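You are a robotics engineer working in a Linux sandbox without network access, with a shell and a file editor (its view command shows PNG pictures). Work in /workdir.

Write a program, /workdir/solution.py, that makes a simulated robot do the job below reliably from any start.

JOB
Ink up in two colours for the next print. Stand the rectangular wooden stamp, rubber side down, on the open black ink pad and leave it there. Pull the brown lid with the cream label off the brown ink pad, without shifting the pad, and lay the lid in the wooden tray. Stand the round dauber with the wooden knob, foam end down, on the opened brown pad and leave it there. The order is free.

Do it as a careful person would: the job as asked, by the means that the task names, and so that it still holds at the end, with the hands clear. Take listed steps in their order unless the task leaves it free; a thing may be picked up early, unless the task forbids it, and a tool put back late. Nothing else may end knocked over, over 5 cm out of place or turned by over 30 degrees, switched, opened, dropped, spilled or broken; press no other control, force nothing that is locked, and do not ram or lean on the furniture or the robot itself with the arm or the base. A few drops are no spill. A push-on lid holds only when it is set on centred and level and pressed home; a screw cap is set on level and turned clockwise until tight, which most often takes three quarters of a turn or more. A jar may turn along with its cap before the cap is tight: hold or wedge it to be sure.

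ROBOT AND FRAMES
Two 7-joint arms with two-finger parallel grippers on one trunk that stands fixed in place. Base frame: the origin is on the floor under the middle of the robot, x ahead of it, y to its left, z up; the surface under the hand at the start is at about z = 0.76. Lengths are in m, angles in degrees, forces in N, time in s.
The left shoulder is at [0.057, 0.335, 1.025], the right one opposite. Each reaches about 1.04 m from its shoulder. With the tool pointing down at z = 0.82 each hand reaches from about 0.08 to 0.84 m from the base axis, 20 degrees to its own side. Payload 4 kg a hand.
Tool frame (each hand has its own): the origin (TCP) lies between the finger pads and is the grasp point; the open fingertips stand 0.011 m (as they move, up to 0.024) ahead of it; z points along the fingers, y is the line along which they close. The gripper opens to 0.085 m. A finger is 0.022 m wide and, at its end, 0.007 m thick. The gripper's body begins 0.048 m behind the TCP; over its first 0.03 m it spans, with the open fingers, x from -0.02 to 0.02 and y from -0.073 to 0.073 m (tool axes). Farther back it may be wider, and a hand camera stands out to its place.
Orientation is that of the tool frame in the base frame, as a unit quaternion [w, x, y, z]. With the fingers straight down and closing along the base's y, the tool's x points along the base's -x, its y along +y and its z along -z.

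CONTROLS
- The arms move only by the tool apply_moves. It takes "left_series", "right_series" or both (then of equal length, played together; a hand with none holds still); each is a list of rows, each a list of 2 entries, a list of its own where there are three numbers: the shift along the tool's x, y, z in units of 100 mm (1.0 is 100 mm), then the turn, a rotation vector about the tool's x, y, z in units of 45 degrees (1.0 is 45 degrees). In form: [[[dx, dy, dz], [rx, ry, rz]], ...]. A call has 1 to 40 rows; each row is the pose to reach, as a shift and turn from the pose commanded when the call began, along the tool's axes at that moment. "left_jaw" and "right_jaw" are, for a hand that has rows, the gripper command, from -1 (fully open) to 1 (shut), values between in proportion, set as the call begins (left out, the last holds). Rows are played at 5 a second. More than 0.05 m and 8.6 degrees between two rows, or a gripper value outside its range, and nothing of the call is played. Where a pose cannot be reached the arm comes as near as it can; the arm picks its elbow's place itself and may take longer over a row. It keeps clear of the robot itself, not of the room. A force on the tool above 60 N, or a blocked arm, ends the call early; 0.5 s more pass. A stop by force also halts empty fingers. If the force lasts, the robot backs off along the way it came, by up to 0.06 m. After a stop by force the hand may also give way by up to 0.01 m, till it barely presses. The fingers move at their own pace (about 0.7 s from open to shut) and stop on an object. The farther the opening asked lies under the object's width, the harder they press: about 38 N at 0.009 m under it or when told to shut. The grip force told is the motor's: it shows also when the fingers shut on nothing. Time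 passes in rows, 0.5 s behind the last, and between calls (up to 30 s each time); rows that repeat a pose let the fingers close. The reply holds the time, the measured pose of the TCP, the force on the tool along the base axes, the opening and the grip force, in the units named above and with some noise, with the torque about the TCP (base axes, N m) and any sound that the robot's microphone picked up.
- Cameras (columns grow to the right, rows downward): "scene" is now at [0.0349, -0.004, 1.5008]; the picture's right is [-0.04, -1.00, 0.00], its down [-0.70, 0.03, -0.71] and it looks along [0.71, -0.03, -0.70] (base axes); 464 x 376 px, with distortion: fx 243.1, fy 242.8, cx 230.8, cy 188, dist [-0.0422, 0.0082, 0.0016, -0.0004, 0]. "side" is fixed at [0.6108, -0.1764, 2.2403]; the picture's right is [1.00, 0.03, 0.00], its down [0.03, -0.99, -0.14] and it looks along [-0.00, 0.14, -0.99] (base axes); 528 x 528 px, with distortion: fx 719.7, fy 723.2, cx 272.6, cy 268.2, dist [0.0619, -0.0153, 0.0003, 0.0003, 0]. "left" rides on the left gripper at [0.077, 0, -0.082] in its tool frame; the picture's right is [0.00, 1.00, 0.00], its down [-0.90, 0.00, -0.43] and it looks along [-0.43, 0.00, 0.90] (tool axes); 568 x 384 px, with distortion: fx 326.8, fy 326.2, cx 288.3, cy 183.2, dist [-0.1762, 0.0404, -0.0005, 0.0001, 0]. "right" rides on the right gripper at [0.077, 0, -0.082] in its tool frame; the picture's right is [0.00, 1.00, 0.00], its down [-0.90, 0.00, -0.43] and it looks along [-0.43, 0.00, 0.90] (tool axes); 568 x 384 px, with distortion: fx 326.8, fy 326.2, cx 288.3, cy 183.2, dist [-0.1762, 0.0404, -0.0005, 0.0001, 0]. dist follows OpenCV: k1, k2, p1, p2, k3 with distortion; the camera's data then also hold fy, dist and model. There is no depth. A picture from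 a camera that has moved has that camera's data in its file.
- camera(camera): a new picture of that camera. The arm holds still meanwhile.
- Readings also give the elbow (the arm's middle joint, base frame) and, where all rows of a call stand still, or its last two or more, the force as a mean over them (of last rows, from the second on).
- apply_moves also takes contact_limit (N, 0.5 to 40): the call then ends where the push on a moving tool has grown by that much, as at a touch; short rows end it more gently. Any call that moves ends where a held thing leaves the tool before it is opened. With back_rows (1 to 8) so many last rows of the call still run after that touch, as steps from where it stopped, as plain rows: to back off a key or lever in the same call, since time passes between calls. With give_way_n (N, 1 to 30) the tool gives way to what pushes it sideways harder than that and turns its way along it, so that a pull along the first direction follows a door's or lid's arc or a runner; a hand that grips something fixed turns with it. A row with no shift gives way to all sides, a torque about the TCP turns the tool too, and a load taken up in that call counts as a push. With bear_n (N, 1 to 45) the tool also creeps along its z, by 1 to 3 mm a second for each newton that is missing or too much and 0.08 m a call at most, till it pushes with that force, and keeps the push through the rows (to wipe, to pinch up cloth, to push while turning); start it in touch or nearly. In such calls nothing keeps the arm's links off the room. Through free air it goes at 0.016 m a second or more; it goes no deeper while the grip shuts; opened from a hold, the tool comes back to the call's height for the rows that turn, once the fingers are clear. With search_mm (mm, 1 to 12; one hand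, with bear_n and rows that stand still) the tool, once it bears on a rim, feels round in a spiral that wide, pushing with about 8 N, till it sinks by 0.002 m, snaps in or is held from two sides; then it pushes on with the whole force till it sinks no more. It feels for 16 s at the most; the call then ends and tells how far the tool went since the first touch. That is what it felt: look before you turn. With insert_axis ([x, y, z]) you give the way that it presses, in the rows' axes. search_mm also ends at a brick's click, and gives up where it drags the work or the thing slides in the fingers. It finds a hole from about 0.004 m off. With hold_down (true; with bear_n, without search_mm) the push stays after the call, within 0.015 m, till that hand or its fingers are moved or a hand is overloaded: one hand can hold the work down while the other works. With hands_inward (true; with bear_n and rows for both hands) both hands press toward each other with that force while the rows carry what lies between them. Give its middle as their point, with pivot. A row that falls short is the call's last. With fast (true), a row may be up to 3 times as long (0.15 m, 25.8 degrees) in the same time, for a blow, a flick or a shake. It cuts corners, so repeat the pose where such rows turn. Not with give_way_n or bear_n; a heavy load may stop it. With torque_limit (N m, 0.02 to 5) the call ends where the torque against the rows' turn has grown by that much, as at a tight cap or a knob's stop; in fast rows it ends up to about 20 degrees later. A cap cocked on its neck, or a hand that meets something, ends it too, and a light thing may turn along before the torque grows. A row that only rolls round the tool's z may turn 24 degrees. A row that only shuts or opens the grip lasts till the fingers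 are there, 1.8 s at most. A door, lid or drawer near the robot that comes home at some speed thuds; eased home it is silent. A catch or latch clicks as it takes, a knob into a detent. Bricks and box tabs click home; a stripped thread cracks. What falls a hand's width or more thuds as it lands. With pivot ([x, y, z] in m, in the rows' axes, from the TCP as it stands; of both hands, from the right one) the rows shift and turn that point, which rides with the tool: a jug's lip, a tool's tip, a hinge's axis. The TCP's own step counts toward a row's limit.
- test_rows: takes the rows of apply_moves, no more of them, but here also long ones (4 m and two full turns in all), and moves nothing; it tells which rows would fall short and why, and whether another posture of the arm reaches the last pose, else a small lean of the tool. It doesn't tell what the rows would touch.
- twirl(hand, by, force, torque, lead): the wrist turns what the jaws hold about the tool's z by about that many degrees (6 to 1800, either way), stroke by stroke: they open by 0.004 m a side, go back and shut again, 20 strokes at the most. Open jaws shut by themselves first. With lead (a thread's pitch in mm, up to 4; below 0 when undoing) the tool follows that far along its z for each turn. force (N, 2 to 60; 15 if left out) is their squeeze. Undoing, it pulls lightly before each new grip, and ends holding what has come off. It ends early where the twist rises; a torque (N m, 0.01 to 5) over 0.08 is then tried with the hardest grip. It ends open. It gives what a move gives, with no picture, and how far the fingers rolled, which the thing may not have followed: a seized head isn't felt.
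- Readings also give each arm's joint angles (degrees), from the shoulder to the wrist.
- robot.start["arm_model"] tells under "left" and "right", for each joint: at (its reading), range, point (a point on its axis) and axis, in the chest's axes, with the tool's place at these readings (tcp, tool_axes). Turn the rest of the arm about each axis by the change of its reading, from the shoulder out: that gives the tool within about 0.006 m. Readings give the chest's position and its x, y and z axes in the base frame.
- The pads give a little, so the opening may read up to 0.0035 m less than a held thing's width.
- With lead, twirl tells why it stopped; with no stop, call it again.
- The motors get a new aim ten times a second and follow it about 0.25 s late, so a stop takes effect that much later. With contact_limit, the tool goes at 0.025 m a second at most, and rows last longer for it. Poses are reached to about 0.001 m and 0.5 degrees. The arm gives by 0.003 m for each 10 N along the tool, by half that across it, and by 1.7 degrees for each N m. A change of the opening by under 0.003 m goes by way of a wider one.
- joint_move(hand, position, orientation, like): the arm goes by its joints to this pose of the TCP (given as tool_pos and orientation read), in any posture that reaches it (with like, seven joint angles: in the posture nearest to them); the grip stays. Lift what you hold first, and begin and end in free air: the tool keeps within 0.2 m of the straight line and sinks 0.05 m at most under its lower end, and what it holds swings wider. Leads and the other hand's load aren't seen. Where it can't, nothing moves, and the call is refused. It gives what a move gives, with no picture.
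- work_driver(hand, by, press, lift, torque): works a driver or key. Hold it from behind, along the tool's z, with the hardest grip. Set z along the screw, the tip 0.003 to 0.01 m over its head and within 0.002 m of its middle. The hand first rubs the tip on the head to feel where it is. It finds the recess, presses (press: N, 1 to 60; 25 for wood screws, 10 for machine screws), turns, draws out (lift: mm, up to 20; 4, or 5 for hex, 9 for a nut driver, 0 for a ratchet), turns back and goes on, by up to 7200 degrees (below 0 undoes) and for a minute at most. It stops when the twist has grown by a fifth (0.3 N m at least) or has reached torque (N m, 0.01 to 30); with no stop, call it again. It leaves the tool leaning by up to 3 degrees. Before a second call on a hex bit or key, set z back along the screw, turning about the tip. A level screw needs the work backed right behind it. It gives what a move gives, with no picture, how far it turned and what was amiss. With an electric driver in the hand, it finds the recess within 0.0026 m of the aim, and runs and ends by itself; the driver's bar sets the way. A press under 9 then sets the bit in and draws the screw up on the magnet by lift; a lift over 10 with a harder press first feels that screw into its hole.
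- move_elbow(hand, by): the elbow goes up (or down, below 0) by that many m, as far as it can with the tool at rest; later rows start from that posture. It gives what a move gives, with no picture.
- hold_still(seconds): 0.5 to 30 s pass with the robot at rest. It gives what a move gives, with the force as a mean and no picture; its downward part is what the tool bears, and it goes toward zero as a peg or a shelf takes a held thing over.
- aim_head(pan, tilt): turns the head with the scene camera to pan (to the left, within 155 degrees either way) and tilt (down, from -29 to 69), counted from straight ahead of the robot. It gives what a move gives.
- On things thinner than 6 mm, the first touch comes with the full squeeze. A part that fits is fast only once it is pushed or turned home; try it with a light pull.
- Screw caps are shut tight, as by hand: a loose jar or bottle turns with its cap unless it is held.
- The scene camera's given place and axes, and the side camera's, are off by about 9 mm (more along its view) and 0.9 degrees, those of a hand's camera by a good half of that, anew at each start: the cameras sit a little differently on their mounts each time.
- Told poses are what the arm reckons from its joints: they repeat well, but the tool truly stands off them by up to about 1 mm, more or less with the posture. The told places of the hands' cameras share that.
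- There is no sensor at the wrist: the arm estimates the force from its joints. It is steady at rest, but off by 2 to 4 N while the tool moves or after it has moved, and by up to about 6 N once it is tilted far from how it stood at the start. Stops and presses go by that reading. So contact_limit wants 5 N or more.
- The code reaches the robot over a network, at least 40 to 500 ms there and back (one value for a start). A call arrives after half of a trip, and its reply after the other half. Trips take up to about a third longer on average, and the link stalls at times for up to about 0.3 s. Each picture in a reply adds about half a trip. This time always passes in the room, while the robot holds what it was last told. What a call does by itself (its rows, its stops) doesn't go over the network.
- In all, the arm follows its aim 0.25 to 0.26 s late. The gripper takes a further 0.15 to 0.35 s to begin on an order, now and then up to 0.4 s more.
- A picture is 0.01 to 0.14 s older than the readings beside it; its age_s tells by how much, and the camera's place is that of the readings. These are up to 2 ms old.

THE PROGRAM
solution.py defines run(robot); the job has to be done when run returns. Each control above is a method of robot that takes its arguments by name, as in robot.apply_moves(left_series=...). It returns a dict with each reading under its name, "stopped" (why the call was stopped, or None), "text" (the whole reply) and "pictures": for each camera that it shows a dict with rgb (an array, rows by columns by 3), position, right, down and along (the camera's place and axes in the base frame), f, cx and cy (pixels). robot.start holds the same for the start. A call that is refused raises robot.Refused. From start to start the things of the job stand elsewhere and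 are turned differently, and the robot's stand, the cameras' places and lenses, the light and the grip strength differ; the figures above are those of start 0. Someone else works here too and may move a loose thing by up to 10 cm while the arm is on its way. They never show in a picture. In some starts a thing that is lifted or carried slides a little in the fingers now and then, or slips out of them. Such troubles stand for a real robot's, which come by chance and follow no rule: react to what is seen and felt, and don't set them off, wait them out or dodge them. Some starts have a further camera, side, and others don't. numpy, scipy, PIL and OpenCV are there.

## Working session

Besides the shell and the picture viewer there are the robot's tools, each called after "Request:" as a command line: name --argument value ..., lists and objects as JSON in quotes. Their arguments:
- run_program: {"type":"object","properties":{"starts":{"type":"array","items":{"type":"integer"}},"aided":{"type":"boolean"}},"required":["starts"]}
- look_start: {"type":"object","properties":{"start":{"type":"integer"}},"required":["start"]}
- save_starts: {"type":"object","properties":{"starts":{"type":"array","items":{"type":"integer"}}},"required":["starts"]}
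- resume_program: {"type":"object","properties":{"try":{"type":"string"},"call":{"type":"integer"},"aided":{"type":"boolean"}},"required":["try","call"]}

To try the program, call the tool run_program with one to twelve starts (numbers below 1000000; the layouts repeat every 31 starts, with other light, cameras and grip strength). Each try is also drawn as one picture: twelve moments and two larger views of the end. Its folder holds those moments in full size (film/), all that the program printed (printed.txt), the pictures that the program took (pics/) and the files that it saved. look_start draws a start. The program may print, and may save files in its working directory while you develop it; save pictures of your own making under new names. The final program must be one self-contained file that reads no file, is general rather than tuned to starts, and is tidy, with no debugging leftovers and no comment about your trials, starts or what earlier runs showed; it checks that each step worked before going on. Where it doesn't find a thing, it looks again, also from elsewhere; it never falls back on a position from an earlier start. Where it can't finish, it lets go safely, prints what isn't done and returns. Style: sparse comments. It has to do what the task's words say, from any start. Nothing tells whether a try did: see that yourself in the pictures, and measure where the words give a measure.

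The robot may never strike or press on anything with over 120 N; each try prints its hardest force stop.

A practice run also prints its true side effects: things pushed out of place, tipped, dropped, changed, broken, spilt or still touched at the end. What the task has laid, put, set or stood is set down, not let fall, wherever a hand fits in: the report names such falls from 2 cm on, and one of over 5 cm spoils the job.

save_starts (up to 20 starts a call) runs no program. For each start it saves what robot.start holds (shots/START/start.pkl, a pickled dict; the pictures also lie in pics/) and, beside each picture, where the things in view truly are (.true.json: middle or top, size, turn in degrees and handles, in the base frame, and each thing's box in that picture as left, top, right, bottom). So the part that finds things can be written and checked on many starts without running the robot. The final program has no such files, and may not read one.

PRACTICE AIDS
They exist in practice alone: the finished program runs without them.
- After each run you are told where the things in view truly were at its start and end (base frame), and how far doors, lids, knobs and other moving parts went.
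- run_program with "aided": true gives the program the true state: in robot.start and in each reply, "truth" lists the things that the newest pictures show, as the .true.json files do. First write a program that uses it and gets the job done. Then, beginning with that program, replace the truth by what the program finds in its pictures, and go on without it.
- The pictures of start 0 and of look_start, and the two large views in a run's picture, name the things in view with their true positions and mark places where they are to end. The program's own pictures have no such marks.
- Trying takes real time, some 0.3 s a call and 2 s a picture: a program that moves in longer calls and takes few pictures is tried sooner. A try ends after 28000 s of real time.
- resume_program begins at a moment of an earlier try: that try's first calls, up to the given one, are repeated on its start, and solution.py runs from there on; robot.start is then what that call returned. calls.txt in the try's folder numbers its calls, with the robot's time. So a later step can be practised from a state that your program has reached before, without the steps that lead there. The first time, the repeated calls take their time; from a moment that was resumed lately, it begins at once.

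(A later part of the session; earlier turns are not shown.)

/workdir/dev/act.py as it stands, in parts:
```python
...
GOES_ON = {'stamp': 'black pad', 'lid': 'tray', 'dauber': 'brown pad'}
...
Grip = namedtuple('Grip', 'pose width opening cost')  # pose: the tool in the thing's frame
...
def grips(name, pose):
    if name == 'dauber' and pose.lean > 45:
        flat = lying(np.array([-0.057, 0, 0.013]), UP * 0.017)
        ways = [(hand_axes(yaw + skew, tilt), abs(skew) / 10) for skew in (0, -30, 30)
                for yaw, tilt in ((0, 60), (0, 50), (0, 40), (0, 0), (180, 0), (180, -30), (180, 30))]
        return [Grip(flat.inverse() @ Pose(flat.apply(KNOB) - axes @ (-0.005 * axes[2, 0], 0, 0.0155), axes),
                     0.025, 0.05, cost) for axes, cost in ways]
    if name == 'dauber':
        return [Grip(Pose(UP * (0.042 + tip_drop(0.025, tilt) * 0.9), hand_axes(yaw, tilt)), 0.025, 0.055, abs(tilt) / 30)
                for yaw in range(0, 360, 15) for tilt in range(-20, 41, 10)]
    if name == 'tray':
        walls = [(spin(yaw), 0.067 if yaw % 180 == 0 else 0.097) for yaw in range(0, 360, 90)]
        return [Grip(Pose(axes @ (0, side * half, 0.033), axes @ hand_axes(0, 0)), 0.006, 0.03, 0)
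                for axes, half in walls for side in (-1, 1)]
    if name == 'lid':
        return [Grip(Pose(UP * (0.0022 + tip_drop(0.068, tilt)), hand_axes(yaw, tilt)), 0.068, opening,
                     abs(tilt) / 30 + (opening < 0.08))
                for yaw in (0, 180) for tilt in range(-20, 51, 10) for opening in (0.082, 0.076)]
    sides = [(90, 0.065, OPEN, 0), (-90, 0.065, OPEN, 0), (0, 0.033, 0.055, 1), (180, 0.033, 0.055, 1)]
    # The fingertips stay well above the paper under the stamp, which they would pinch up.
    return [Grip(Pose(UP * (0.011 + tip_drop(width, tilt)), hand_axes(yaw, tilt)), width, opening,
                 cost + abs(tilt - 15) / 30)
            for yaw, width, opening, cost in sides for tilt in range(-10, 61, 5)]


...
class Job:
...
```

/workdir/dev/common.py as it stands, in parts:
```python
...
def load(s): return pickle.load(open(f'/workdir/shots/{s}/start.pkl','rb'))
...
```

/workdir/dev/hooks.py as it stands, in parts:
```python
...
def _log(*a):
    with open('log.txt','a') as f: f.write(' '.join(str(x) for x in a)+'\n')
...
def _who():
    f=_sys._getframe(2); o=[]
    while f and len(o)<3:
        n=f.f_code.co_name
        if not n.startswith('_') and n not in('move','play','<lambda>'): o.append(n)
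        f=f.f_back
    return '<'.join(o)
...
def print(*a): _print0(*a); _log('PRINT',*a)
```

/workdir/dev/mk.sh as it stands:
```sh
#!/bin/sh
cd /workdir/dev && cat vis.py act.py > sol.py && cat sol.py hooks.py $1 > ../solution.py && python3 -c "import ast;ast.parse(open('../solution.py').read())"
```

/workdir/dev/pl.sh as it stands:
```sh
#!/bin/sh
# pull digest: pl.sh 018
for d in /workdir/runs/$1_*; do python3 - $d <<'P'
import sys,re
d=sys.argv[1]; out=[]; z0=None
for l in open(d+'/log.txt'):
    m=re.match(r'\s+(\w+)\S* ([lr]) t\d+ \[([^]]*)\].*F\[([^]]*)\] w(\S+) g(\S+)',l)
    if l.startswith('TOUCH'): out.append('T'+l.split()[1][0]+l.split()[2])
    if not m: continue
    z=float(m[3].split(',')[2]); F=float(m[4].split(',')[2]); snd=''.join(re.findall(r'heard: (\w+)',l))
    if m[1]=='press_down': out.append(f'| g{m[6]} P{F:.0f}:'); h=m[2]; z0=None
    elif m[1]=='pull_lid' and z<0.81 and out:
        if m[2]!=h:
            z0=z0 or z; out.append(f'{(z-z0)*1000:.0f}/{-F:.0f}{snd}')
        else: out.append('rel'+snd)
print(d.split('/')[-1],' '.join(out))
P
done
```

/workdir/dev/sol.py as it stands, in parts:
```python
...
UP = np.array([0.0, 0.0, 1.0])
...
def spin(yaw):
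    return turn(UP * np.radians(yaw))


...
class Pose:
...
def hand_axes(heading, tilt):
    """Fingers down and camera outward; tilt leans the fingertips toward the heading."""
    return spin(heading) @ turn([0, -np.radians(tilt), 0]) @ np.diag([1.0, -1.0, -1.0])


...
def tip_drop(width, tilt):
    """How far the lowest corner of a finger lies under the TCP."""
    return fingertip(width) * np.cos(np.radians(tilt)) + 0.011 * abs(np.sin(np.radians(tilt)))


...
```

View /workdir/dev/sheet.png

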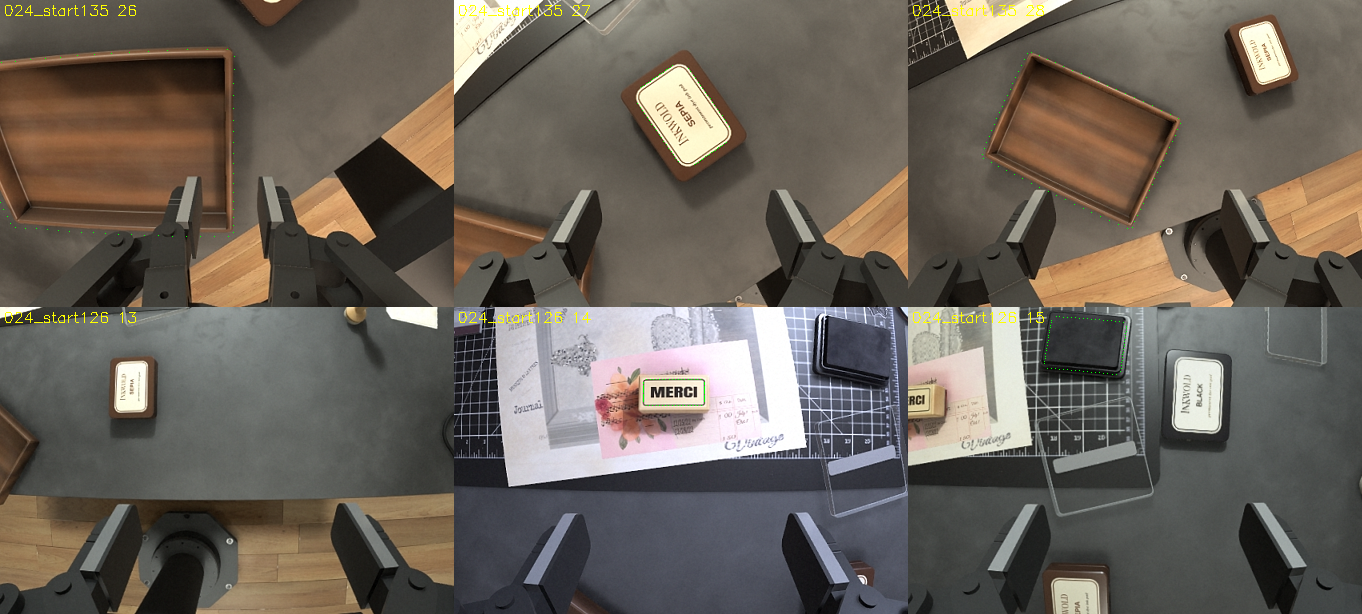

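Request:
run_program --starts '[1001,2038,3075,4112,5149,6186,7223,8260,9297,10334,11371,12408]'

```text
start 1001: the program ran to its end; ended at 306 s after 159 calls; force stops 0; side effects: none; picture: runs/025_start1001/film.png
truly, at the start (base frame, m): wooden stamp middle [0.765, 0.183, 0.776], turned -90.0 degrees; black ink pad middle [0.809, -0.009, 0.771], turned -74.0 degrees; sepia ink pad middle [0.54, 0.0, 0.768], turned 0.0 degrees; tray for finished cards middle [0.491, 0.328, 0.772], turned -12.0 degrees; ink dauber middle [0.65, -0.172, 0.795], turned 64.0 degrees; ink pad lid middle [0.54, 0.0, 0.775], turned 0.0 degrees; square acrylic block middle [0.702, -0.022, 0.77], turned -77.0 degrees; long lettering stamp middle [0.702, -0.022, 0.764], turned 103.0 degrees; ink pad lid middle [0.764, -0.128, 0.766], turned -4.0 degrees; white tag middle [0.69, -0.46, 0.76], turned -96.0 degrees; pink ledger card middle [0.766, 0.183, 0.763], turned -82.0 degrees; long acrylic block middle [0.87, -0.25, 0.765], turned -6.0 degrees; scrap paper sheet middle [0.806, 0.222, 0.763], its own corners [[0.672, 0.369, 0.763], [0.715, 0.046, 0.763], [0.939, 0.076, 0.763], [0.896, 0.399, 0.763]], 100% lying open; grey pear stamp middle [0.89, -0.095, 0.765], turned -90.0 degrees; small monogram stamp middle [0.878, -0.049, 0.764], turned -106.0 degrees
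truly, at the end (base frame, m): wooden stamp middle [0.811, -0.01, 0.792], turned -73.0 degrees; black ink pad middle [0.81, -0.01, 0.771], turned -74.0 degrees; sepia ink pad middle [0.539, 0.001, 0.768], turned 0.0 degrees; tray for finished cards middle [0.491, 0.328, 0.772], turned -12.0 degrees; ink dauber middle [0.538, -0.001, 0.812], turned 79.0 degrees; ink pad lid middle [0.492, 0.328, 0.771], turned -12.0 degrees; white tag middle [0.69, -0.46, 0.76], turned -96.0 degrees; heat tool cord middle [0.612, -0.646, 0.765]; kraft backing card middle [0.685, -0.6, 0.76], turned -86.0 degrees; heat tool middle [0.81, -0.458, 0.788], turned -90.0 degrees; pink ledger card middle [0.765, 0.183, 0.763], turned -82.0 degrees
All three steps are done.

start 2038: the program ran to its end; ended at 278 s after 160 calls; force stops 0; side effects: none; picture: runs/025_start2038/film.png
truly, at the start (base frame, m): wooden stamp middle [0.766, 0.233, 0.776], turned -90.0 degrees; black ink pad middle [0.809, 0.041, 0.771], turned -74.0 degrees; sepia ink pad middle [0.54, 0.05, 0.768], turned 0.0 degrees; tray for finished cards middle [0.587, 0.484, 0.772], turned -84.0 degrees; ink dauber middle [0.483, -0.246, 0.795], turned -104.0 degrees; white tag middle [0.69, -0.41, 0.76], turned -96.0 degrees; ink pad lid middle [0.54, 0.05, 0.775], turned 0.0 degrees; ink pad lid middle [0.764, -0.078, 0.766], turned -4.0 degrees; square acrylic block middle [0.702, 0.028, 0.77], turned -77.0 degrees; long lettering stamp middle [0.702, 0.028, 0.764], turned 103.0 degrees; heat tool switch middle [0.81, -0.421, 0.82], slid to 0.0 (shut 0.0, open 0.012); pink ledger card middle [0.766, 0.233, 0.763], turned -82.0 degrees; heat tool middle [0.81, -0.408, 0.788], turned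 -90.0 degrees; kraft backing card middle [0.685, -0.55, 0.76], turned -86.0 degrees; long acrylic block middle [0.87, -0.2, 0.765], turned -6.0 degrees
truly, at the end (base frame, m): wooden stamp middle [0.809, 0.039, 0.792], turned -74.0 degrees; black ink pad middle [0.809, 0.04, 0.771], turned -74.0 degrees; sepia ink pad middle [0.54, 0.051, 0.768], turned 0.0 degrees; tray for finished cards middle [0.587, 0.484, 0.772], turned -84.0 degrees; ink dauber middle [0.539, 0.05, 0.812], turned -74.0 degrees; ink pad lid middle [0.587, 0.483, 0.771], turned 6.0 degrees; white tag middle [0.69, -0.41, 0.76], turned -96.0 degrees; heat tool cord middle [0.612, -0.596, 0.765]; kraft backing card middle [0.685, -0.55, 0.76], turned -86.0 degrees; heat tool middle [0.81, -0.408, 0.788], turned -90.0 degrees; pink ledger card middle [0.766, 0.234, 0.763], turned -82.0 degrees; scrap paper sheet middle [0.806, 0.272, 0.763], its own corners [[0.672, 0.419, 0.763], [0.715, 0.096, 0.763], [0.939, 0.126, 0.763], [0.896, 0.449, 0.763]], 100% lying open
truly, parts that move: heat tool switch slides from 0 (shut) to 12 (open) mm: 0 at the start, 0 to 0 on the way, 0 at the end
All three steps are done.

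start 3075: the program ran to its end; ended at 324 s after 200 calls; force stops 0; side effects: none; picture: runs/025_start3075/film.png
truly, at the start (base frame, m): wooden stamp middle [0.815, 0.133, 0.776], turned -90.0 degrees; black ink pad middle [0.859, -0.059, 0.771], turned -74.0 degrees; sepia ink pad middle [0.59, -0.05, 0.768], turned 0.0 degrees; tray for finished cards middle [0.523, 0.176, 0.772], turned -109.0 degrees; ink dauber middle [0.608, -0.426, 0.795], turned -85.0 degrees; ink pad lid middle [0.59, -0.05, 0.775], turned 0.0 degrees; pink ledger card middle [0.815, 0.133, 0.763], turned -82.0 degrees; scrap paper sheet middle [0.855, 0.173, 0.763], its own corners [[0.722, 0.319, 0.763], [0.765, -0.004, 0.763], [0.989, 0.026, 0.763], [0.946, 0.349, 0.763]], 100% lying open; square acrylic block middle [0.752, -0.071, 0.77], turned -77.0 degrees; long lettering stamp middle [0.752, -0.071, 0.764], turned 103.0 degrees; ink pad lid middle [0.814, -0.178, 0.766], turned -4.0 degrees; white tag middle [0.74, -0.51, 0.76], turned -96.0 degrees
truly, at the end (base frame, m): wooden stamp middle [0.858, -0.061, 0.792], turned -74.0 degrees; black ink pad middle [0.859, -0.06, 0.771], turned -73.0 degrees; sepia ink pad middle [0.59, -0.048, 0.768], turned 0.0 degrees; tray for finished cards middle [0.523, 0.176, 0.772], turned -109.0 degrees; ink dauber middle [0.588, -0.049, 0.812], turned -45.0 degrees; ink pad lid middle [0.521, 0.175, 0.771], turned -19.0 degrees; white tag middle [0.74, -0.51, 0.76], turned -96.0 degrees; heat tool cord middle [0.662, -0.696, 0.765]; kraft backing card middle [0.735, -0.65, 0.76], turned -86.0 degrees; heat tool switch middle [0.86, -0.521, 0.82], slid to 0.0 (shut 0.0, open 0.012)
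truly, parts that move: heat tool switch slides from 0 (shut) to 12 (open) mm: 0 at the start, 0 to 0 on the way, 0 at the end
stamp: the stamp slipped out of the fingers
dauber: the dauber slipped out of the fingers
All three steps are done.

start 4112: the program ran to its end; ended at 259 s after 159 calls; force stops 0; side effects: none; picture: runs/025_start4112/film.png
truly, at the start (base frame, m): wooden stamp middle [0.765, 0.183, 0.776], turned -90.0 degrees; black ink pad middle [0.809, -0.009, 0.771], turned -74.0 degrees; sepia ink pad middle [0.54, 0.0, 0.768], turned 0.0 degrees; tray for finished cards middle [0.526, 0.186, 0.772], turned 30.0 degrees; ink dauber middle [0.675, -0.362, 0.795], turned -100.0 degrees; ink pad lid middle [0.54, 0.0, 0.775], turned 0.0 degrees; white tag middle [0.69, -0.46, 0.76], turned -96.0 degrees; heat tool switch middle [0.81, -0.471, 0.82], slid to 0.0 (shut 0.0, open 0.012); pink ledger card middle [0.765, 0.183, 0.763], turned -82.0 degrees; heat tool middle [0.81, -0.458, 0.788], turned -90.0 degrees; ink pad lid middle [0.764, -0.128, 0.766], turned -4.0 degrees; square acrylic block middle [0.702, -0.021, 0.77], turned -77.0 degrees; scrap paper sheet middle [0.805, 0.223, 0.763], its own corners [[0.672, 0.369, 0.763], [0.715, 0.046, 0.763], [0.939, 0.076, 0.763], [0.896, 0.399, 0.763]], 100% lying open; long lettering stamp middle [0.702, -0.021, 0.764], turned 103.0 degrees; kraft backing card middle [0.685, -0.6, 0.76], turned -86.0 degrees; long acrylic block middle [0.87, -0.25, 0.765], turned -6.0 degrees
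truly, at the end (base frame, m): wooden stamp middle [0.812, -0.009, 0.792], turned -73.0 degrees; black ink pad middle [0.809, -0.009, 0.771], turned -74.0 degrees; sepia ink pad middle [0.54, 0.002, 0.768], turned 0.0 degrees; tray for finished cards middle [0.526, 0.186, 0.772], turned 30.0 degrees; ink dauber middle [0.538, 0.001, 0.812], turned -70.0 degrees; white tag middle [0.69, -0.46, 0.76], turned -96.0 degrees; ink pad lid middle [0.526, 0.185, 0.771], turned -60.0 degrees; heat tool cord middle [0.612, -0.646, 0.765]; kraft backing card middle [0.685, -0.6, 0.76], turned -86.0 degrees; heat tool switch middle [0.81, -0.471, 0.82], slid to 0.0 (shut 0.0, open 0.012); heat tool middle [0.81, -0.458, 0.788], turned -90.0 degrees; pink ledger card middle [0.765, 0.185, 0.763], turned -82.0 degrees
truly, parts that move: heat tool switch slides from 0 (shut) to 12 (open) mm: 0 at the start, 0 to 0 on the way, 0 at the end
All three steps are done.

start 5149: the program ran to its end; ended at 322 s after 183 calls; force stops 0; side effects: none; picture: runs/025_start5149/film.png
truly, at the start (base frame, m): wooden stamp middle [0.815, 0.133, 0.776], turned -90.0 degrees; black ink pad middle [0.859, -0.059, 0.771], turned -74.0 degrees; sepia ink pad middle [0.59, -0.05, 0.768], turned 0.0 degrees; tray for finished cards middle [0.593, 0.308, 0.772], turned -70.0 degrees; ink dauber middle [0.536, -0.424, 0.795], turned 152.0 degrees; ink pad lid middle [0.59, -0.05, 0.775], turned 0.0 degrees; white tag middle [0.74, -0.51, 0.76], turned -96.0 degrees; ink pad lid middle [0.814, -0.178, 0.766], turned -4.0 degrees; square acrylic block middle [0.752, -0.071, 0.77], turned -77.0 degrees; long lettering stamp middle [0.752, -0.071, 0.764], turned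 103.0 degrees; heat tool switch middle [0.86, -0.521, 0.82], slid to 0.0 (shut 0.0, open 0.012); heat tool middle [0.86, -0.508, 0.788], turned -90.0 degrees; long acrylic block middle [0.92, -0.3, 0.765], turned -6.0 degrees; kraft backing card middle [0.735, -0.65, 0.76], turned -86.0 degrees
truly, at the end (base frame, m): wooden stamp middle [0.859, -0.06, 0.792], turned -73.0 degrees; black ink pad middle [0.86, -0.059, 0.771], turned -73.0 degrees; sepia ink pad middle [0.59, -0.048, 0.768], turned 0.0 degrees; tray for finished cards middle [0.593, 0.308, 0.772], turned -70.0 degrees; ink dauber middle [0.589, -0.048, 0.812], turned -177.0 degrees; ink pad lid middle [0.592, 0.306, 0.771], turned 20.0 degrees; white tag middle [0.74, -0.51, 0.76], turned -96.0 degrees; heat tool cord middle [0.662, -0.696, 0.765]; kraft backing card middle [0.735, -0.65, 0.76], turned -86.0 degrees; heat tool switch middle [0.86, -0.521, 0.82], slid to 0.0 (shut 0.0, open 0.012)
truly, parts that move: heat tool switch slides from 0 (shut) to 12 (open) mm: 0 at the start, 0 to 0 on the way, 0 at the end
dauber: the dauber slipped out of the fingers
All three steps are done.

start 6186: the program ran to its end; ended at 271 s after 158 calls; force stops 0; side effects: none; picture: runs/025_start6186/film.png
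truly, at the start (base frame, m): wooden stamp middle [0.715, 0.183, 0.776], turned -90.0 degrees; black ink pad middle [0.759, -0.009, 0.771], turned -74.0 degrees; sepia ink pad middle [0.49, 0.0, 0.768], turned 0.0 degrees; tray for finished cards middle [0.474, 0.177, 0.772], turned 131.0 degrees; ink dauber middle [0.541, -0.289, 0.795], turned 87.0 degrees; ink pad lid middle [0.49, 0.0, 0.775], turned 0.0 degrees; pink ledger card middle [0.716, 0.183, 0.763], turned -82.0 degrees; white tag middle [0.64, -0.46, 0.76], turned -96.0 degrees; scrap paper sheet middle [0.756, 0.222, 0.763], its own corners [[0.622, 0.369, 0.763], [0.665, 0.046, 0.763], [0.889, 0.076, 0.763], [0.846, 0.399, 0.763]], 100% lying open; ink pad lid middle [0.714, -0.128, 0.766], turned -4.0 degrees; square acrylic block middle [0.652, -0.022, 0.77], turned -77.0 degrees; long lettering stamp middle [0.652, -0.022, 0.764], turned 103.0 degrees; heat tool switch middle [0.76, -0.471, 0.82], slid to 0.0 (shut 0.0, open 0.012); heat tool middle [0.76, -0.458, 0.788], turned -90.0 degrees; long acrylic block middle [0.82, -0.25, 0.765], turned -6.0 degrees
truly, at the end (base frame, m): wooden stamp middle [0.758, -0.01, 0.792], turned -73.0 degrees; black ink pad middle [0.76, -0.01, 0.771], turned -74.0 degrees; sepia ink pad middle [0.49, 0.002, 0.768], turned 0.0 degrees; tray for finished cards middle [0.474, 0.177, 0.772], turned 131.0 degrees; ink dauber middle [0.489, 0.001, 0.812], turned 132.0 degrees; white tag middle [0.64, -0.46, 0.76], turned -96.0 degrees; ink pad lid middle [0.472, 0.177, 0.771], turned -49.0 degrees; heat tool cord middle [0.562, -0.646, 0.765]; kraft backing card middle [0.635, -0.6, 0.76], turned -86.0 degrees; heat tool middle [0.76, -0.458, 0.788],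 turned -90.0 degrees; pink ledger card middle [0.716, 0.182, 0.763], turned -82.0 degrees; scrap paper sheet middle [0.756, 0.222, 0.763], its own corners [[0.622, 0.369, 0.763], [0.665, 0.046, 0.763], [0.889, 0.076, 0.763], [0.846, 0.399, 0.763]], 100% lying open; heat tool plug middle [0.795, -0.673, 0.835], turned 180.0 degrees; 11 Janvier 1896 date stamp middle [0.844, 0.434, 0.769], turned -80.0 degrees
truly, parts that move: heat tool switch slides from 0 (shut) to 12 (open) mm: 0 at the start, 0 to 0 on the way, 0 at the end
All three steps are done.

start 7223: the program ran to its end; ended at 258 s after 162 calls; force stops 0; side effects: none; picture: runs/025_start7223/film.png
truly, at the start (base frame, m): wooden stamp middle [0.815, 0.183, 0.776], turned -90.0 degrees; black ink pad middle [0.859, -0.009, 0.771], turned -74.0 degrees; sepia ink pad middle [0.59, 0.0, 0.768], turned 0.0 degrees; tray for finished cards middle [0.599, 0.341, 0.772], turned 164.0 degrees; ink dauber middle [0.481, -0.329, 0.795], turned -6.0 degrees; ink pad lid middle [0.59, 0.0, 0.775], turned 0.0 degrees; pink ledger card middle [0.816, 0.183, 0.763], turned -82.0 degrees; square acrylic block middle [0.752, -0.022, 0.77], turned -77.0 degrees; long lettering stamp middle [0.752, -0.022, 0.764], turned 103.0 degrees; scrap paper sheet middle [0.856, 0.222, 0.763], its own corners [[0.722, 0.369, 0.763], [0.765, 0.046, 0.763], [0.989, 0.076, 0.763], [0.946, 0.399, 0.763]], 100% lying open; white tag middle [0.74, -0.46, 0.76], turned -96.0 degrees
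truly, at the end (base frame, m): wooden stamp middle [0.855, -0.011, 0.792], turned -74.0 degrees; black ink pad middle [0.859, -0.009, 0.771], turned -74.0 degrees; sepia ink pad middle [0.59, 0.001, 0.768], turned 0.0 degrees; tray for finished cards middle [0.599, 0.341, 0.772], turned 164.0 degrees; ink dauber middle [0.588, 0.001, 0.812], turned 23.0 degrees; ink pad lid middle [0.598, 0.34, 0.771], turned -15.0 degrees; white tag middle [0.74, -0.46, 0.76], turned -96.0 degrees; heat tool cord middle [0.662, -0.646, 0.765]; kraft backing card middle [0.735, -0.6, 0.76], turned -86.0 degrees; heat tool middle [0.86, -0.458, 0.788], turned -90.0 degrees
truly, parts that move: heat tool switch slides from 0 (shut) to 12 (open) mm: 0 at the start, 0 to 0 on the way, 0 at the end
All three steps are done.

start 8260: the program ran to its end; ended at 269 s after 159 calls; force stops 0; side effects: none; picture: runs/025_start8260/film.png
truly, at the start (base frame, m): wooden stamp middle [0.765, 0.183, 0.776], turned -90.0 degrees; black ink pad middle [0.809, -0.009, 0.771], turned -74.0 degrees; sepia ink pad middle [0.54, 0.0, 0.768], turned 0.0 degrees; tray for finished cards middle [0.478, 0.334, 0.772], turned -77.0 degrees; ink dauber middle [0.402, -0.261, 0.795], turned 158.0 degrees; ink pad lid middle [0.54, 0.0, 0.775], turned 0.0 degrees; white tag middle [0.69, -0.46, 0.76], turned -96.0 degrees; ink pad lid middle [0.764, -0.128, 0.766], turned -4.0 degrees; square acrylic block middle [0.702, -0.022, 0.77], turned -77.0 degrees; long lettering stamp middle [0.702, -0.022, 0.764], turned 103.0 degrees
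truly, at the end (base frame, m): wooden stamp middle [0.808, -0.01, 0.792], turned -73.0 degrees; black ink pad middle [0.81, -0.01, 0.771], turned -73.0 degrees; sepia ink pad middle [0.539, 0.0, 0.768], turned 0.0 degrees; tray for finished cards middle [0.478, 0.334, 0.772], turned -77.0 degrees; ink dauber middle [0.536, -0.002, 0.812], turned 173.0 degrees; ink pad lid middle [0.476, 0.333, 0.771], turned 13.0 degrees; white tag middle [0.69, -0.46, 0.76], turned -96.0 degrees; heat tool cord middle [0.612, -0.646, 0.765]; kraft backing card middle [0.685, -0.6, 0.76], turned -86.0 degrees; heat tool switch middle [0.81, -0.471, 0.82], slid to 0.0 (shut 0.0, open 0.012); heat tool middle [0.81, -0.458, 0.788], turned -90.0 degrees
truly, parts that move: heat tool switch slides from 0 (shut) to 12 (open) mm: 0 at the start, 0 to 0 on the way, 0 at the end
All three steps are done.

start 9297: the program ran to its end; ended at 287 s after 168 calls; force stops 0; side effects: none; picture: runs/025_start9297/film.png
truly, at the start (base frame, m): wooden stamp middle [0.715, 0.233, 0.776], turned -90.0 degrees; black ink pad middle [0.759, 0.041, 0.771], turned -74.0 degrees; sepia ink pad middle [0.49, 0.05, 0.768], turned 0.0 degrees; tray for finished cards middle [0.455, 0.278, 0.772], turned 87.0 degrees; ink dauber middle [0.575, -0.298, 0.795], turned 56.0 degrees; ink pad lid middle [0.49, 0.05, 0.775], turned 0.0 degrees; ink pad lid middle [0.714, -0.078, 0.766], turned -4.0 degrees; white tag middle [0.64, -0.41, 0.76], turned -96.0 degrees; square acrylic block middle [0.652, 0.029, 0.77], turned -77.0 degrees; long lettering stamp middle [0.652, 0.029, 0.764], turned 103.0 degrees
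truly, at the end (base frame, m): wooden stamp middle [0.76, 0.04, 0.792], turned -73.0 degrees; black ink pad middle [0.76, 0.041, 0.771], turned -74.0 degrees; sepia ink pad middle [0.489, 0.051, 0.768], turned 0.0 degrees; tray for finished cards middle [0.455, 0.278, 0.772], turned 87.0 degrees; ink dauber middle [0.488, 0.05, 0.812], turned 86.0 degrees; ink pad lid middle [0.455, 0.276, 0.771], turned -3.0 degrees; white tag middle [0.64, -0.41, 0.76], turned -96.0 degrees; heat tool cord middle [0.562, -0.596, 0.765]; kraft backing card middle [0.635, -0.55, 0.76], turned -86.0 degrees; heat tool switch middle [0.76, -0.421, 0.82], slid to 0.0 (shut 0.0, open 0.012); heat tool middle [0.76, -0.408, 0.788], turned -90.0 degrees; pink ledger card middle [0.715, 0.233, 0.763], turned -82.0 degrees; scrap paper sheet middle [0.755, 0.272, 0.763], its own corners [[0.622, 0.419, 0.763], [0.665, 0.096, 0.763], [0.889, 0.126, 0.763], [0.846, 0.449, 0.763]], 100% lying open; heat tool plug middle [0.795, -0.623, 0.835], turned 180.0 degrees; 11 Janvier 1896 date stamp middle [0.844, 0.484, 0.769], turned -80.0 degrees
truly, parts that move: heat tool switch slides from 0 (shut) to 12 (open) mm: 0 at the start, 0 to 0 on the way, 0 at the end
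All three steps are done.

start 10334: the program ran to its end; ended at 322 s after 181 calls; force stops 0; side effects: none; picture: runs/025_start10334/film.png
truly, at the start (base frame, m): wooden stamp middle [0.765, 0.183, 0.776], turned -90.0 degrees; black ink pad middle [0.809, -0.009, 0.771], turned -74.0 degrees; sepia ink pad middle [0.54, 0.0, 0.768], turned 0.0 degrees; tray for finished cards middle [0.515, 0.177, 0.772], turned 48.0 degrees; ink dauber middle [0.535, -0.362, 0.795], turned 47.0 degrees; ink pad lid middle [0.54, 0.0, 0.775], turned 0.0 degrees; pink ledger card middle [0.766, 0.183, 0.763], turned -82.0 degrees; scrap paper sheet middle [0.806, 0.222, 0.763], its own corners [[0.672, 0.369, 0.763], [0.715, 0.046, 0.763], [0.939, 0.076, 0.763], [0.896, 0.399, 0.763]], 100% lying open; square acrylic block middle [0.702, -0.022, 0.77], turned -77.0 degrees; long lettering stamp middle [0.702, -0.022, 0.764], turned 103.0 degrees; ink pad lid middle [0.764, -0.128, 0.766], turned -4.0 degrees; white tag middle [0.69, -0.46, 0.76], turned -96.0 degrees; craft mat middle [0.899, 0.216, 0.761], turned -90.0 degrees; heat tool switch middle [0.81, -0.471, 0.82], slid to 0.0 (shut 0.0, open 0.012); long acrylic block middle [0.87, -0.25, 0.765], turned -6.0 degrees; heat tool middle [0.81, -0.458, 0.788], turned -90.0 degrees
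truly, at the end (base frame, m): wooden stamp middle [0.81, -0.01, 0.792], turned -73.0 degrees; black ink pad middle [0.81, -0.01, 0.771], turned -74.0 degrees; sepia ink pad middle [0.538, 0.0, 0.768], turned 0.0 degrees; tray for finished cards middle [0.515, 0.201, 0.772], turned 48.0 degrees; ink dauber middle [0.538, 0.0, 0.812], turned 76.0 degrees; ink pad lid middle [0.513, 0.201, 0.771], turned -43.0 degrees; white tag middle [0.69, -0.46, 0.76], turned -96.0 degrees; heat tool cord middle [0.612, -0.646, 0.765]; kraft backing card middle [0.685, -0.6, 0.76], turned -86.0 degrees; heat tool switch middle [0.81, -0.471, 0.82], slid to 0.0 (shut 0.0, open 0.012); heat tool middle [0.81, -0.458, 0.788], turned -90.0 degrees
truly, parts that move: heat tool switch slides from 0 (shut) to 12 (open) mm: 0 at the start, 0 to 0 on the way, 0 at the end
All three steps are done.

start 11371: the program ran to its end; ended at 292 s after 167 calls; force stops 0; side effects: none; picture: runs/025_start11371/film.png
truly, at the start (base frame, m): wooden stamp middle [0.765, 0.133, 0.776], turned -90.0 degrees; black ink pad middle [0.809, -0.059, 0.771], turned -74.0 degrees; sepia ink pad middle [0.54, -0.05, 0.768], turned 0.0 degrees; tray for finished cards middle [0.484, 0.291, 0.772], turned 137.0 degrees; ink dauber middle [0.396, -0.249, 0.795], turned -126.0 degrees; white tag middle [0.69, -0.51, 0.76], turned -96.0 degrees; ink pad lid middle [0.54, -0.05, 0.775], turned 0.0 degrees; ink pad lid middle [0.764, -0.178, 0.766], turned -4.0 degrees; square acrylic block middle [0.702, -0.072, 0.77], turned -77.0 degrees; long lettering stamp middle [0.702, -0.072, 0.764], turned 103.0 degrees; heat tool switch middle [0.81, -0.521, 0.82], slid to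 0.0 (shut 0.0, open 0.012); heat tool middle [0.81, -0.508, 0.788], turned -90.0 degrees; long acrylic block middle [0.87, -0.3, 0.765], turned -6.0 degrees; manila tag middle [0.685, 0.905, 0.76], turned -82.0 degrees; kraft backing card middle [0.685, -0.65, 0.76], turned -86.0 degrees; heat tool cord middle [0.612, -0.696, 0.765]
truly, at the end (base frame, m): wooden stamp middle [0.808, -0.06, 0.792], turned -74.0 degrees; black ink pad middle [0.81, -0.06, 0.771], turned -73.0 degrees; sepia ink pad middle [0.539, -0.048, 0.768], turned 0.0 degrees; tray for finished cards middle [0.484, 0.291, 0.772], turned 137.0 degrees; ink dauber middle [0.538, -0.049, 0.812], turned -111.0 degrees; ink pad lid middle [0.484, 0.29, 0.771], turned -43.0 degrees; white tag middle [0.69, -0.51, 0.76], turned -96.0 degrees; heat tool cord middle [0.612, -0.696, 0.765]; heat tool switch middle [0.81, -0.521, 0.82], slid to 0.0 (shut 0.0, open 0.012); kraft backing card middle [0.685, -0.65, 0.76], turned -86.0 degrees; heat tool middle [0.81, -0.508, 0.788], turned -90.0 degrees; ink pad lid middle [0.764, -0.178, 0.766], turned -4.0 degrees
truly, parts that move: heat tool switch slides from 0 (shut) to 12 (open) mm: 0 at the start, 0 to 0 on the way, 0 at the end
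All three steps are done.

start 12408: the program ran to its end; ended at 362 s after 204 calls; force stops 0; side effects: none; picture: runs/025_start12408/film.png
truly, at the start (base frame, m): wooden stamp middle [0.815, 0.183, 0.776], turned -90.0 degrees; black ink pad middle [0.859, -0.009, 0.771], turned -74.0 degrees; sepia ink pad middle [0.59, 0.0, 0.768], turned 0.0 degrees; tray for finished cards middle [0.543, 0.181, 0.772], turned 106.0 degrees; ink dauber middle [0.455, -0.221, 0.795], turned 105.0 degrees; ink pad lid middle [0.59, 0.0, 0.775], turned 0.0 degrees; pink ledger card middle [0.816, 0.183, 0.763], turned -82.0 degrees
truly, at the end (base frame, m): wooden stamp middle [0.86, -0.01, 0.792], turned -73.0 degrees; black ink pad middle [0.86, -0.009, 0.771], turned -74.0 degrees; sepia ink pad middle [0.59, 0.001, 0.768], turned 0.0 degrees; tray for finished cards middle [0.544, 0.205, 0.772], turned 106.0 degrees; ink dauber middle [0.588, -0.001, 0.812], turned 120.0 degrees; ink pad lid middle [0.543, 0.204, 0.771], turned 16.0 degrees; white tag middle [0.74, -0.46, 0.76], turned -96.0 degrees; heat tool cord middle [0.662, -0.646, 0.765]; kraft backing card middle [0.735, -0.6, 0.76], turned -86.0 degrees; heat tool switch middle [0.86, -0.471, 0.82], slid to 0.0 (shut 0.0, open 0.012); heat tool middle [0.86, -0.458, 0.788], turned -90.0 degrees
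truly, parts that move: heat tool switch slides from 0 (shut) to 12 (open) mm: 0 at the start, 0 to 0 on the way, 0 at the end
stamp: the stamp slipped out of the fingers
All three steps are done.
```

```bash
cd /workdir/dev; ./pl.sh 025; cat slips.py | head -30; for r in 017 018 025; do python3 slips.py $r; done; grep -c "TEST" ../runs/025_*/log.txt ../runs/024_*/log.txt | grep -v ":0"
```

```text
025_start1001 Ts1.3 | g13.4 P25: 0/5 0/10 5/8pop 9/9 rel Tl-1.0 Td3.2
025_start10334 Ts-1.1 | g13.6 P26: 0/6 0/8 6/10pop rel Tl-1.0 Td2.4
025_start11371 Ts0.4 | g12.1 P25: 0/3 2/6 8/5pop rel Tl-0.5 Td3.2
025_start12408 Ts0.7 | g14.6 P25: 0/1 0/6 5/6pop 8/9 rel Tl-0.5 Td3.5
025_start2038 Ts0.9 | g13.9 P26: 0/3 0/8 5/8pop 10/7 rel Tl-0.4 Td2.4
025_start3075 Ts2.0 | g15.5 P27: 0/3 0/8 2/10pop 5/10 11/11 rel Tl-0.8 Td4.0
025_start4112 Ts-1.7 | g12.2 P26: 0/4 1/8 5/8pop 8/8 rel Tl-1.1 Td3.5
025_start5149 Ts0.6 | g12.9 P27: 0/8 3/8pop 4/10 8/9 rel Tl-0.4 Td4.3
025_start6186 Ts1.0 | g13.8 P27: 0/5 1/7 7/6pop rel Tl-1.0 Td2.1
025_start7223 Ts0.6 | g11.7 P25: 0/2 2/5 8/6pop rel Tl-1.1 Td3.0
025_start8260 Ts0.4 | g13.0 P27: 0/4 1/6 7/6pop rel Tl-1.1 Td4.7
025_start9297 Ts-1.2 | g17.3 P26: 0/3 0/6pop 2/10 3/13 5/15 9/13 rel Tl-1.0 Td4.4
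import glob,re,sys
import numpy as np
for d in sorted(glob.glob('/workdir/runs/%s_*'%sys.argv[1])):
    L=open(d+'/log.txt').read().split('\n'); prev=None; ev=[]; g=''; n=0
    for i,l in enumerate(L):
        if l.startswith('GRIP dauber'): g='ly' if '0.0674' in l or '0.072' in l and 'l1' in l and '[-0.0' in l else 'up'; g='up' if re.search(r'\[-?0.0, -?0.0,',l) else 'ly'; n+=1
        m=re.match(r'LOAD (\d+) (\w+) (\w+) \[([^]]*)\].* l(\S+) ',l)
        if m:
            p=np.array(eval(m[4]))
            first=i+1<len(L) and L[i+1].startswith('GRIP')
            if not first and prev is not None and np.linalg.norm(p-prev)>0.006: ev.append(f'{m[2]} {g} slid {np.round((p-prev)*1000).astype(int).tolist()} l{m[5]}')
            prev=p
        if 'slipped out' in l:
            k=max(j for j in range(i) if L[j].startswith('  ')); mm=re.search(r'(\w+<\w+).* t(\d+) \[([^]]*)\] y\S+ t(\S+) .*(w\S+ g\S+)',L[k])
            nxt=next((x for x in L[i:] if x.startswith('SPOT') and ' True' in x),'')
            nn=re.search(r'\[([^]]*)\] y\S+ (l\S+)',nxt); row=re.search(r'in row (\d+)',L[k])
            ev.append(f"OUT {l.split()[1]} {g} {mm[1][:12]} t{mm[2]} row{row and row[1]} at {np.round(eval(mm[3]),3).tolist()} tilt{mm[4]} {mm[5]} -> {np.round(eval(nn[1]),3).tolist()} {nn[2]}")
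    if ev: print(d.split('/')[-1],n,'dauber grips'); print('   '+'\n   '.join(ev))
017_start13 1 dauber grips
   dauber up slid [-6, 0, 9] l5.2
017_start14 0 dauber grips
   OUT lid:  carry<target t280 row4 at [0.478, 0.334, 0.821] tilt9 w0.0 g26.9 -> [0.481, 0.334, 0.773] l0.0
   lid  slid [2, 0, 22] l4.5
   OUT lid:  carry<set_do t304 row1 at [0.468, 0.331, 0.822] tilt9 w0.0 g26.6 -> [0.468, 0.332, 0.773] l0.0
   OUT lid:  carry<target t325 row4 at [0.468, 0.333, 0.822] tilt9 w0.0 g24.7 -> [0.465, 0.333, 0.773] l0.0
017_start15 1 dauber grips
   OUT lid:  pull_lid<pla t189 rowNone at [0.518, -0.05, 0.928] tilt60 w0.0792 g0.1 -> [0.596, -0.052, 0.769] l0.0
   dauber up slid [-6, 0, 10] l4.8
017_start16 1 dauber grips
   OUT stamp:  carry<target t95 row4 at [0.716, 0.183, 0.823] tilt20 w0.03 g2.1 -> [0.729, 0.186, 0.762] l0.0
   OUT lid:  pull_lid<pla t198 rowNone at [0.416, -0.0, 0.929] tilt60 w0.0788 g0.0 -> [0.488, -0.005, 0.769] l0.0
017_start18 1 dauber grips
   OUT lid:  pull_lid<pla t199 rowNone at [0.466, -0.05, 0.927] tilt60 w0.0794 g0.0 -> [0.542, -0.052, 0.773] l8.7
018_start14 1 dauber grips
   OUT stamp:  carry<target t100 row8 at [0.752, 0.044, 0.829] tilt34 w0.0241 g2.0 -> [0.763, 0.062, 0.762] l0.0
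018_start23 2 dauber grips
   OUT dauber: up carry<target t227 row14 at [0.506, 0.018, 0.847] tilt2 w0.0 g28.4 -> [0.403, -0.004, 0.777] l94.0
   dauber ly slid [20, 0, 25] l27.1
018_start26 3 dauber grips
   OUT dauber: up carry<target t304 row9 at [0.7, -0.187, 0.844] tilt11 w0.0 g19.8 -> [0.754, -0.254, 0.777] l94.0
   OUT dauber: ly carry<set_do t340 row8 at [0.695, -0.221, 0.865] tilt60 w0.0 g22.1 -> [0.727, -0.242, 0.777] l94.0
025_start12408 1 dauber grips
   OUT stamp:  carry<target t112 row11 at [0.772, -0.004, 0.826] tilt52 w0.0 g16.8 -> [0.805, 0.072, 0.762] l0.0
025_start3075 2 dauber grips
   OUT stamp:  carry<target t97 row4 at [0.817, 0.134, 0.828] tilt50 w0.0148 g0.0 -> [0.824, 0.132, 0.763] l0.0
   OUT dauber: up carry<target t262 row10 at [0.58, -0.256, 0.858] tilt1 w0.0 g31.3 -> [0.6, -0.353, 0.76] l0.0
025_start5149 2 dauber grips
   OUT dauber: up carry<target t257 row1 at [0.536, -0.423, 0.857] tilt0 w0.0 g28.1 -> [0.534, -0.415, 0.76] l0.0
```

```bash
cd /workdir/dev; python3 - <<'P'
s=open('act.py').read()
s=s.replace('''        return [Grip(Pose(UP * (0.042 + tip_drop(0.025, tilt) * 0.9), hand_axes(yaw, tilt)), 0.025, 0.055, abs(tilt) / 30)
                for yaw in range(0, 360, 15) for tilt in range(-20, 41, 10)]''','''        return [Grip(Pose(UP * (0.042 + tip_drop(0.025, tilt) * 0.9), hand_axes(yaw, tilt)), 0.025, 0.055,
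                     abs(tilt) / 30)
                for yaw in range(0, 360, 15) for tilt in range(-20, 41, 10)]''')
open('act.py','w').write(s)
P
cat > x8.py <<'P'

# ---- belief errors that stand for things moved by somebody else
_run0=run
def run(robot):
    rng=np.random.default_rng(int(robot.start['pictures']['left']['rgb'].sum()))
    todo={n:rng.choice(['early','late','pick']) for n in GOES_ON}
    def shove(job,name,lo,hi):
        a=rng.uniform(50,130) if name in('black pad',) else rng.uniform(0,360)
        if name=='brown pad': a=rng.choice([-90,-45,-135,180])
        d=spin(a)[:,0]*rng.uniform(lo,hi); t=job.things[name]
        job.things[name]=Pose(t.p+d,spin(rng.uniform(-8,8))@t.R); _log('PRINT SHOVE',name,np.round(d,3).tolist(),_who())
    t0=Job.target_is_there
    def tis(s,arm):
        n=arm.load.name
        if todo.get(n)=='early': del todo[n]; shove(s,GOES_ON[n],0.04,0.1)
        o=t0(s,arm)
        if o and todo.get(n)=='late': del todo[n]; shove(s,GOES_ON[n],0.03,0.09)
        return o
    Job.target_is_there=tis
    c0=Job.confirm
    def cf(s,arm,n):
        o=c0(s,arm,n)
        if todo.get(n)=='pick':
            del todo[n]; shove(s,n,0.02,0.06); return s.things[n]
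        return o
    Job.confirm=cf
    _run0(robot)
P
./mk.sh x8.py; python3 -c "
import json,glob
for f in glob.glob('/workdir/shots/2/**/*.true.json',recursive=True)[:4]:
    d=json.load(open(f)); print([ (x['centre'],x.get('turn')) for x in (d if isinstance(d,list) else d.get('things',[])) if 'black' in x['name']])"
```

```text
[([0.872, -0.062, 0.771], None)]
[([0.872, -0.062, 0.771], None)]
[([0.872, -0.062, 0.771], None)]
[([0.872, -0.062, 0.771], None)]
```

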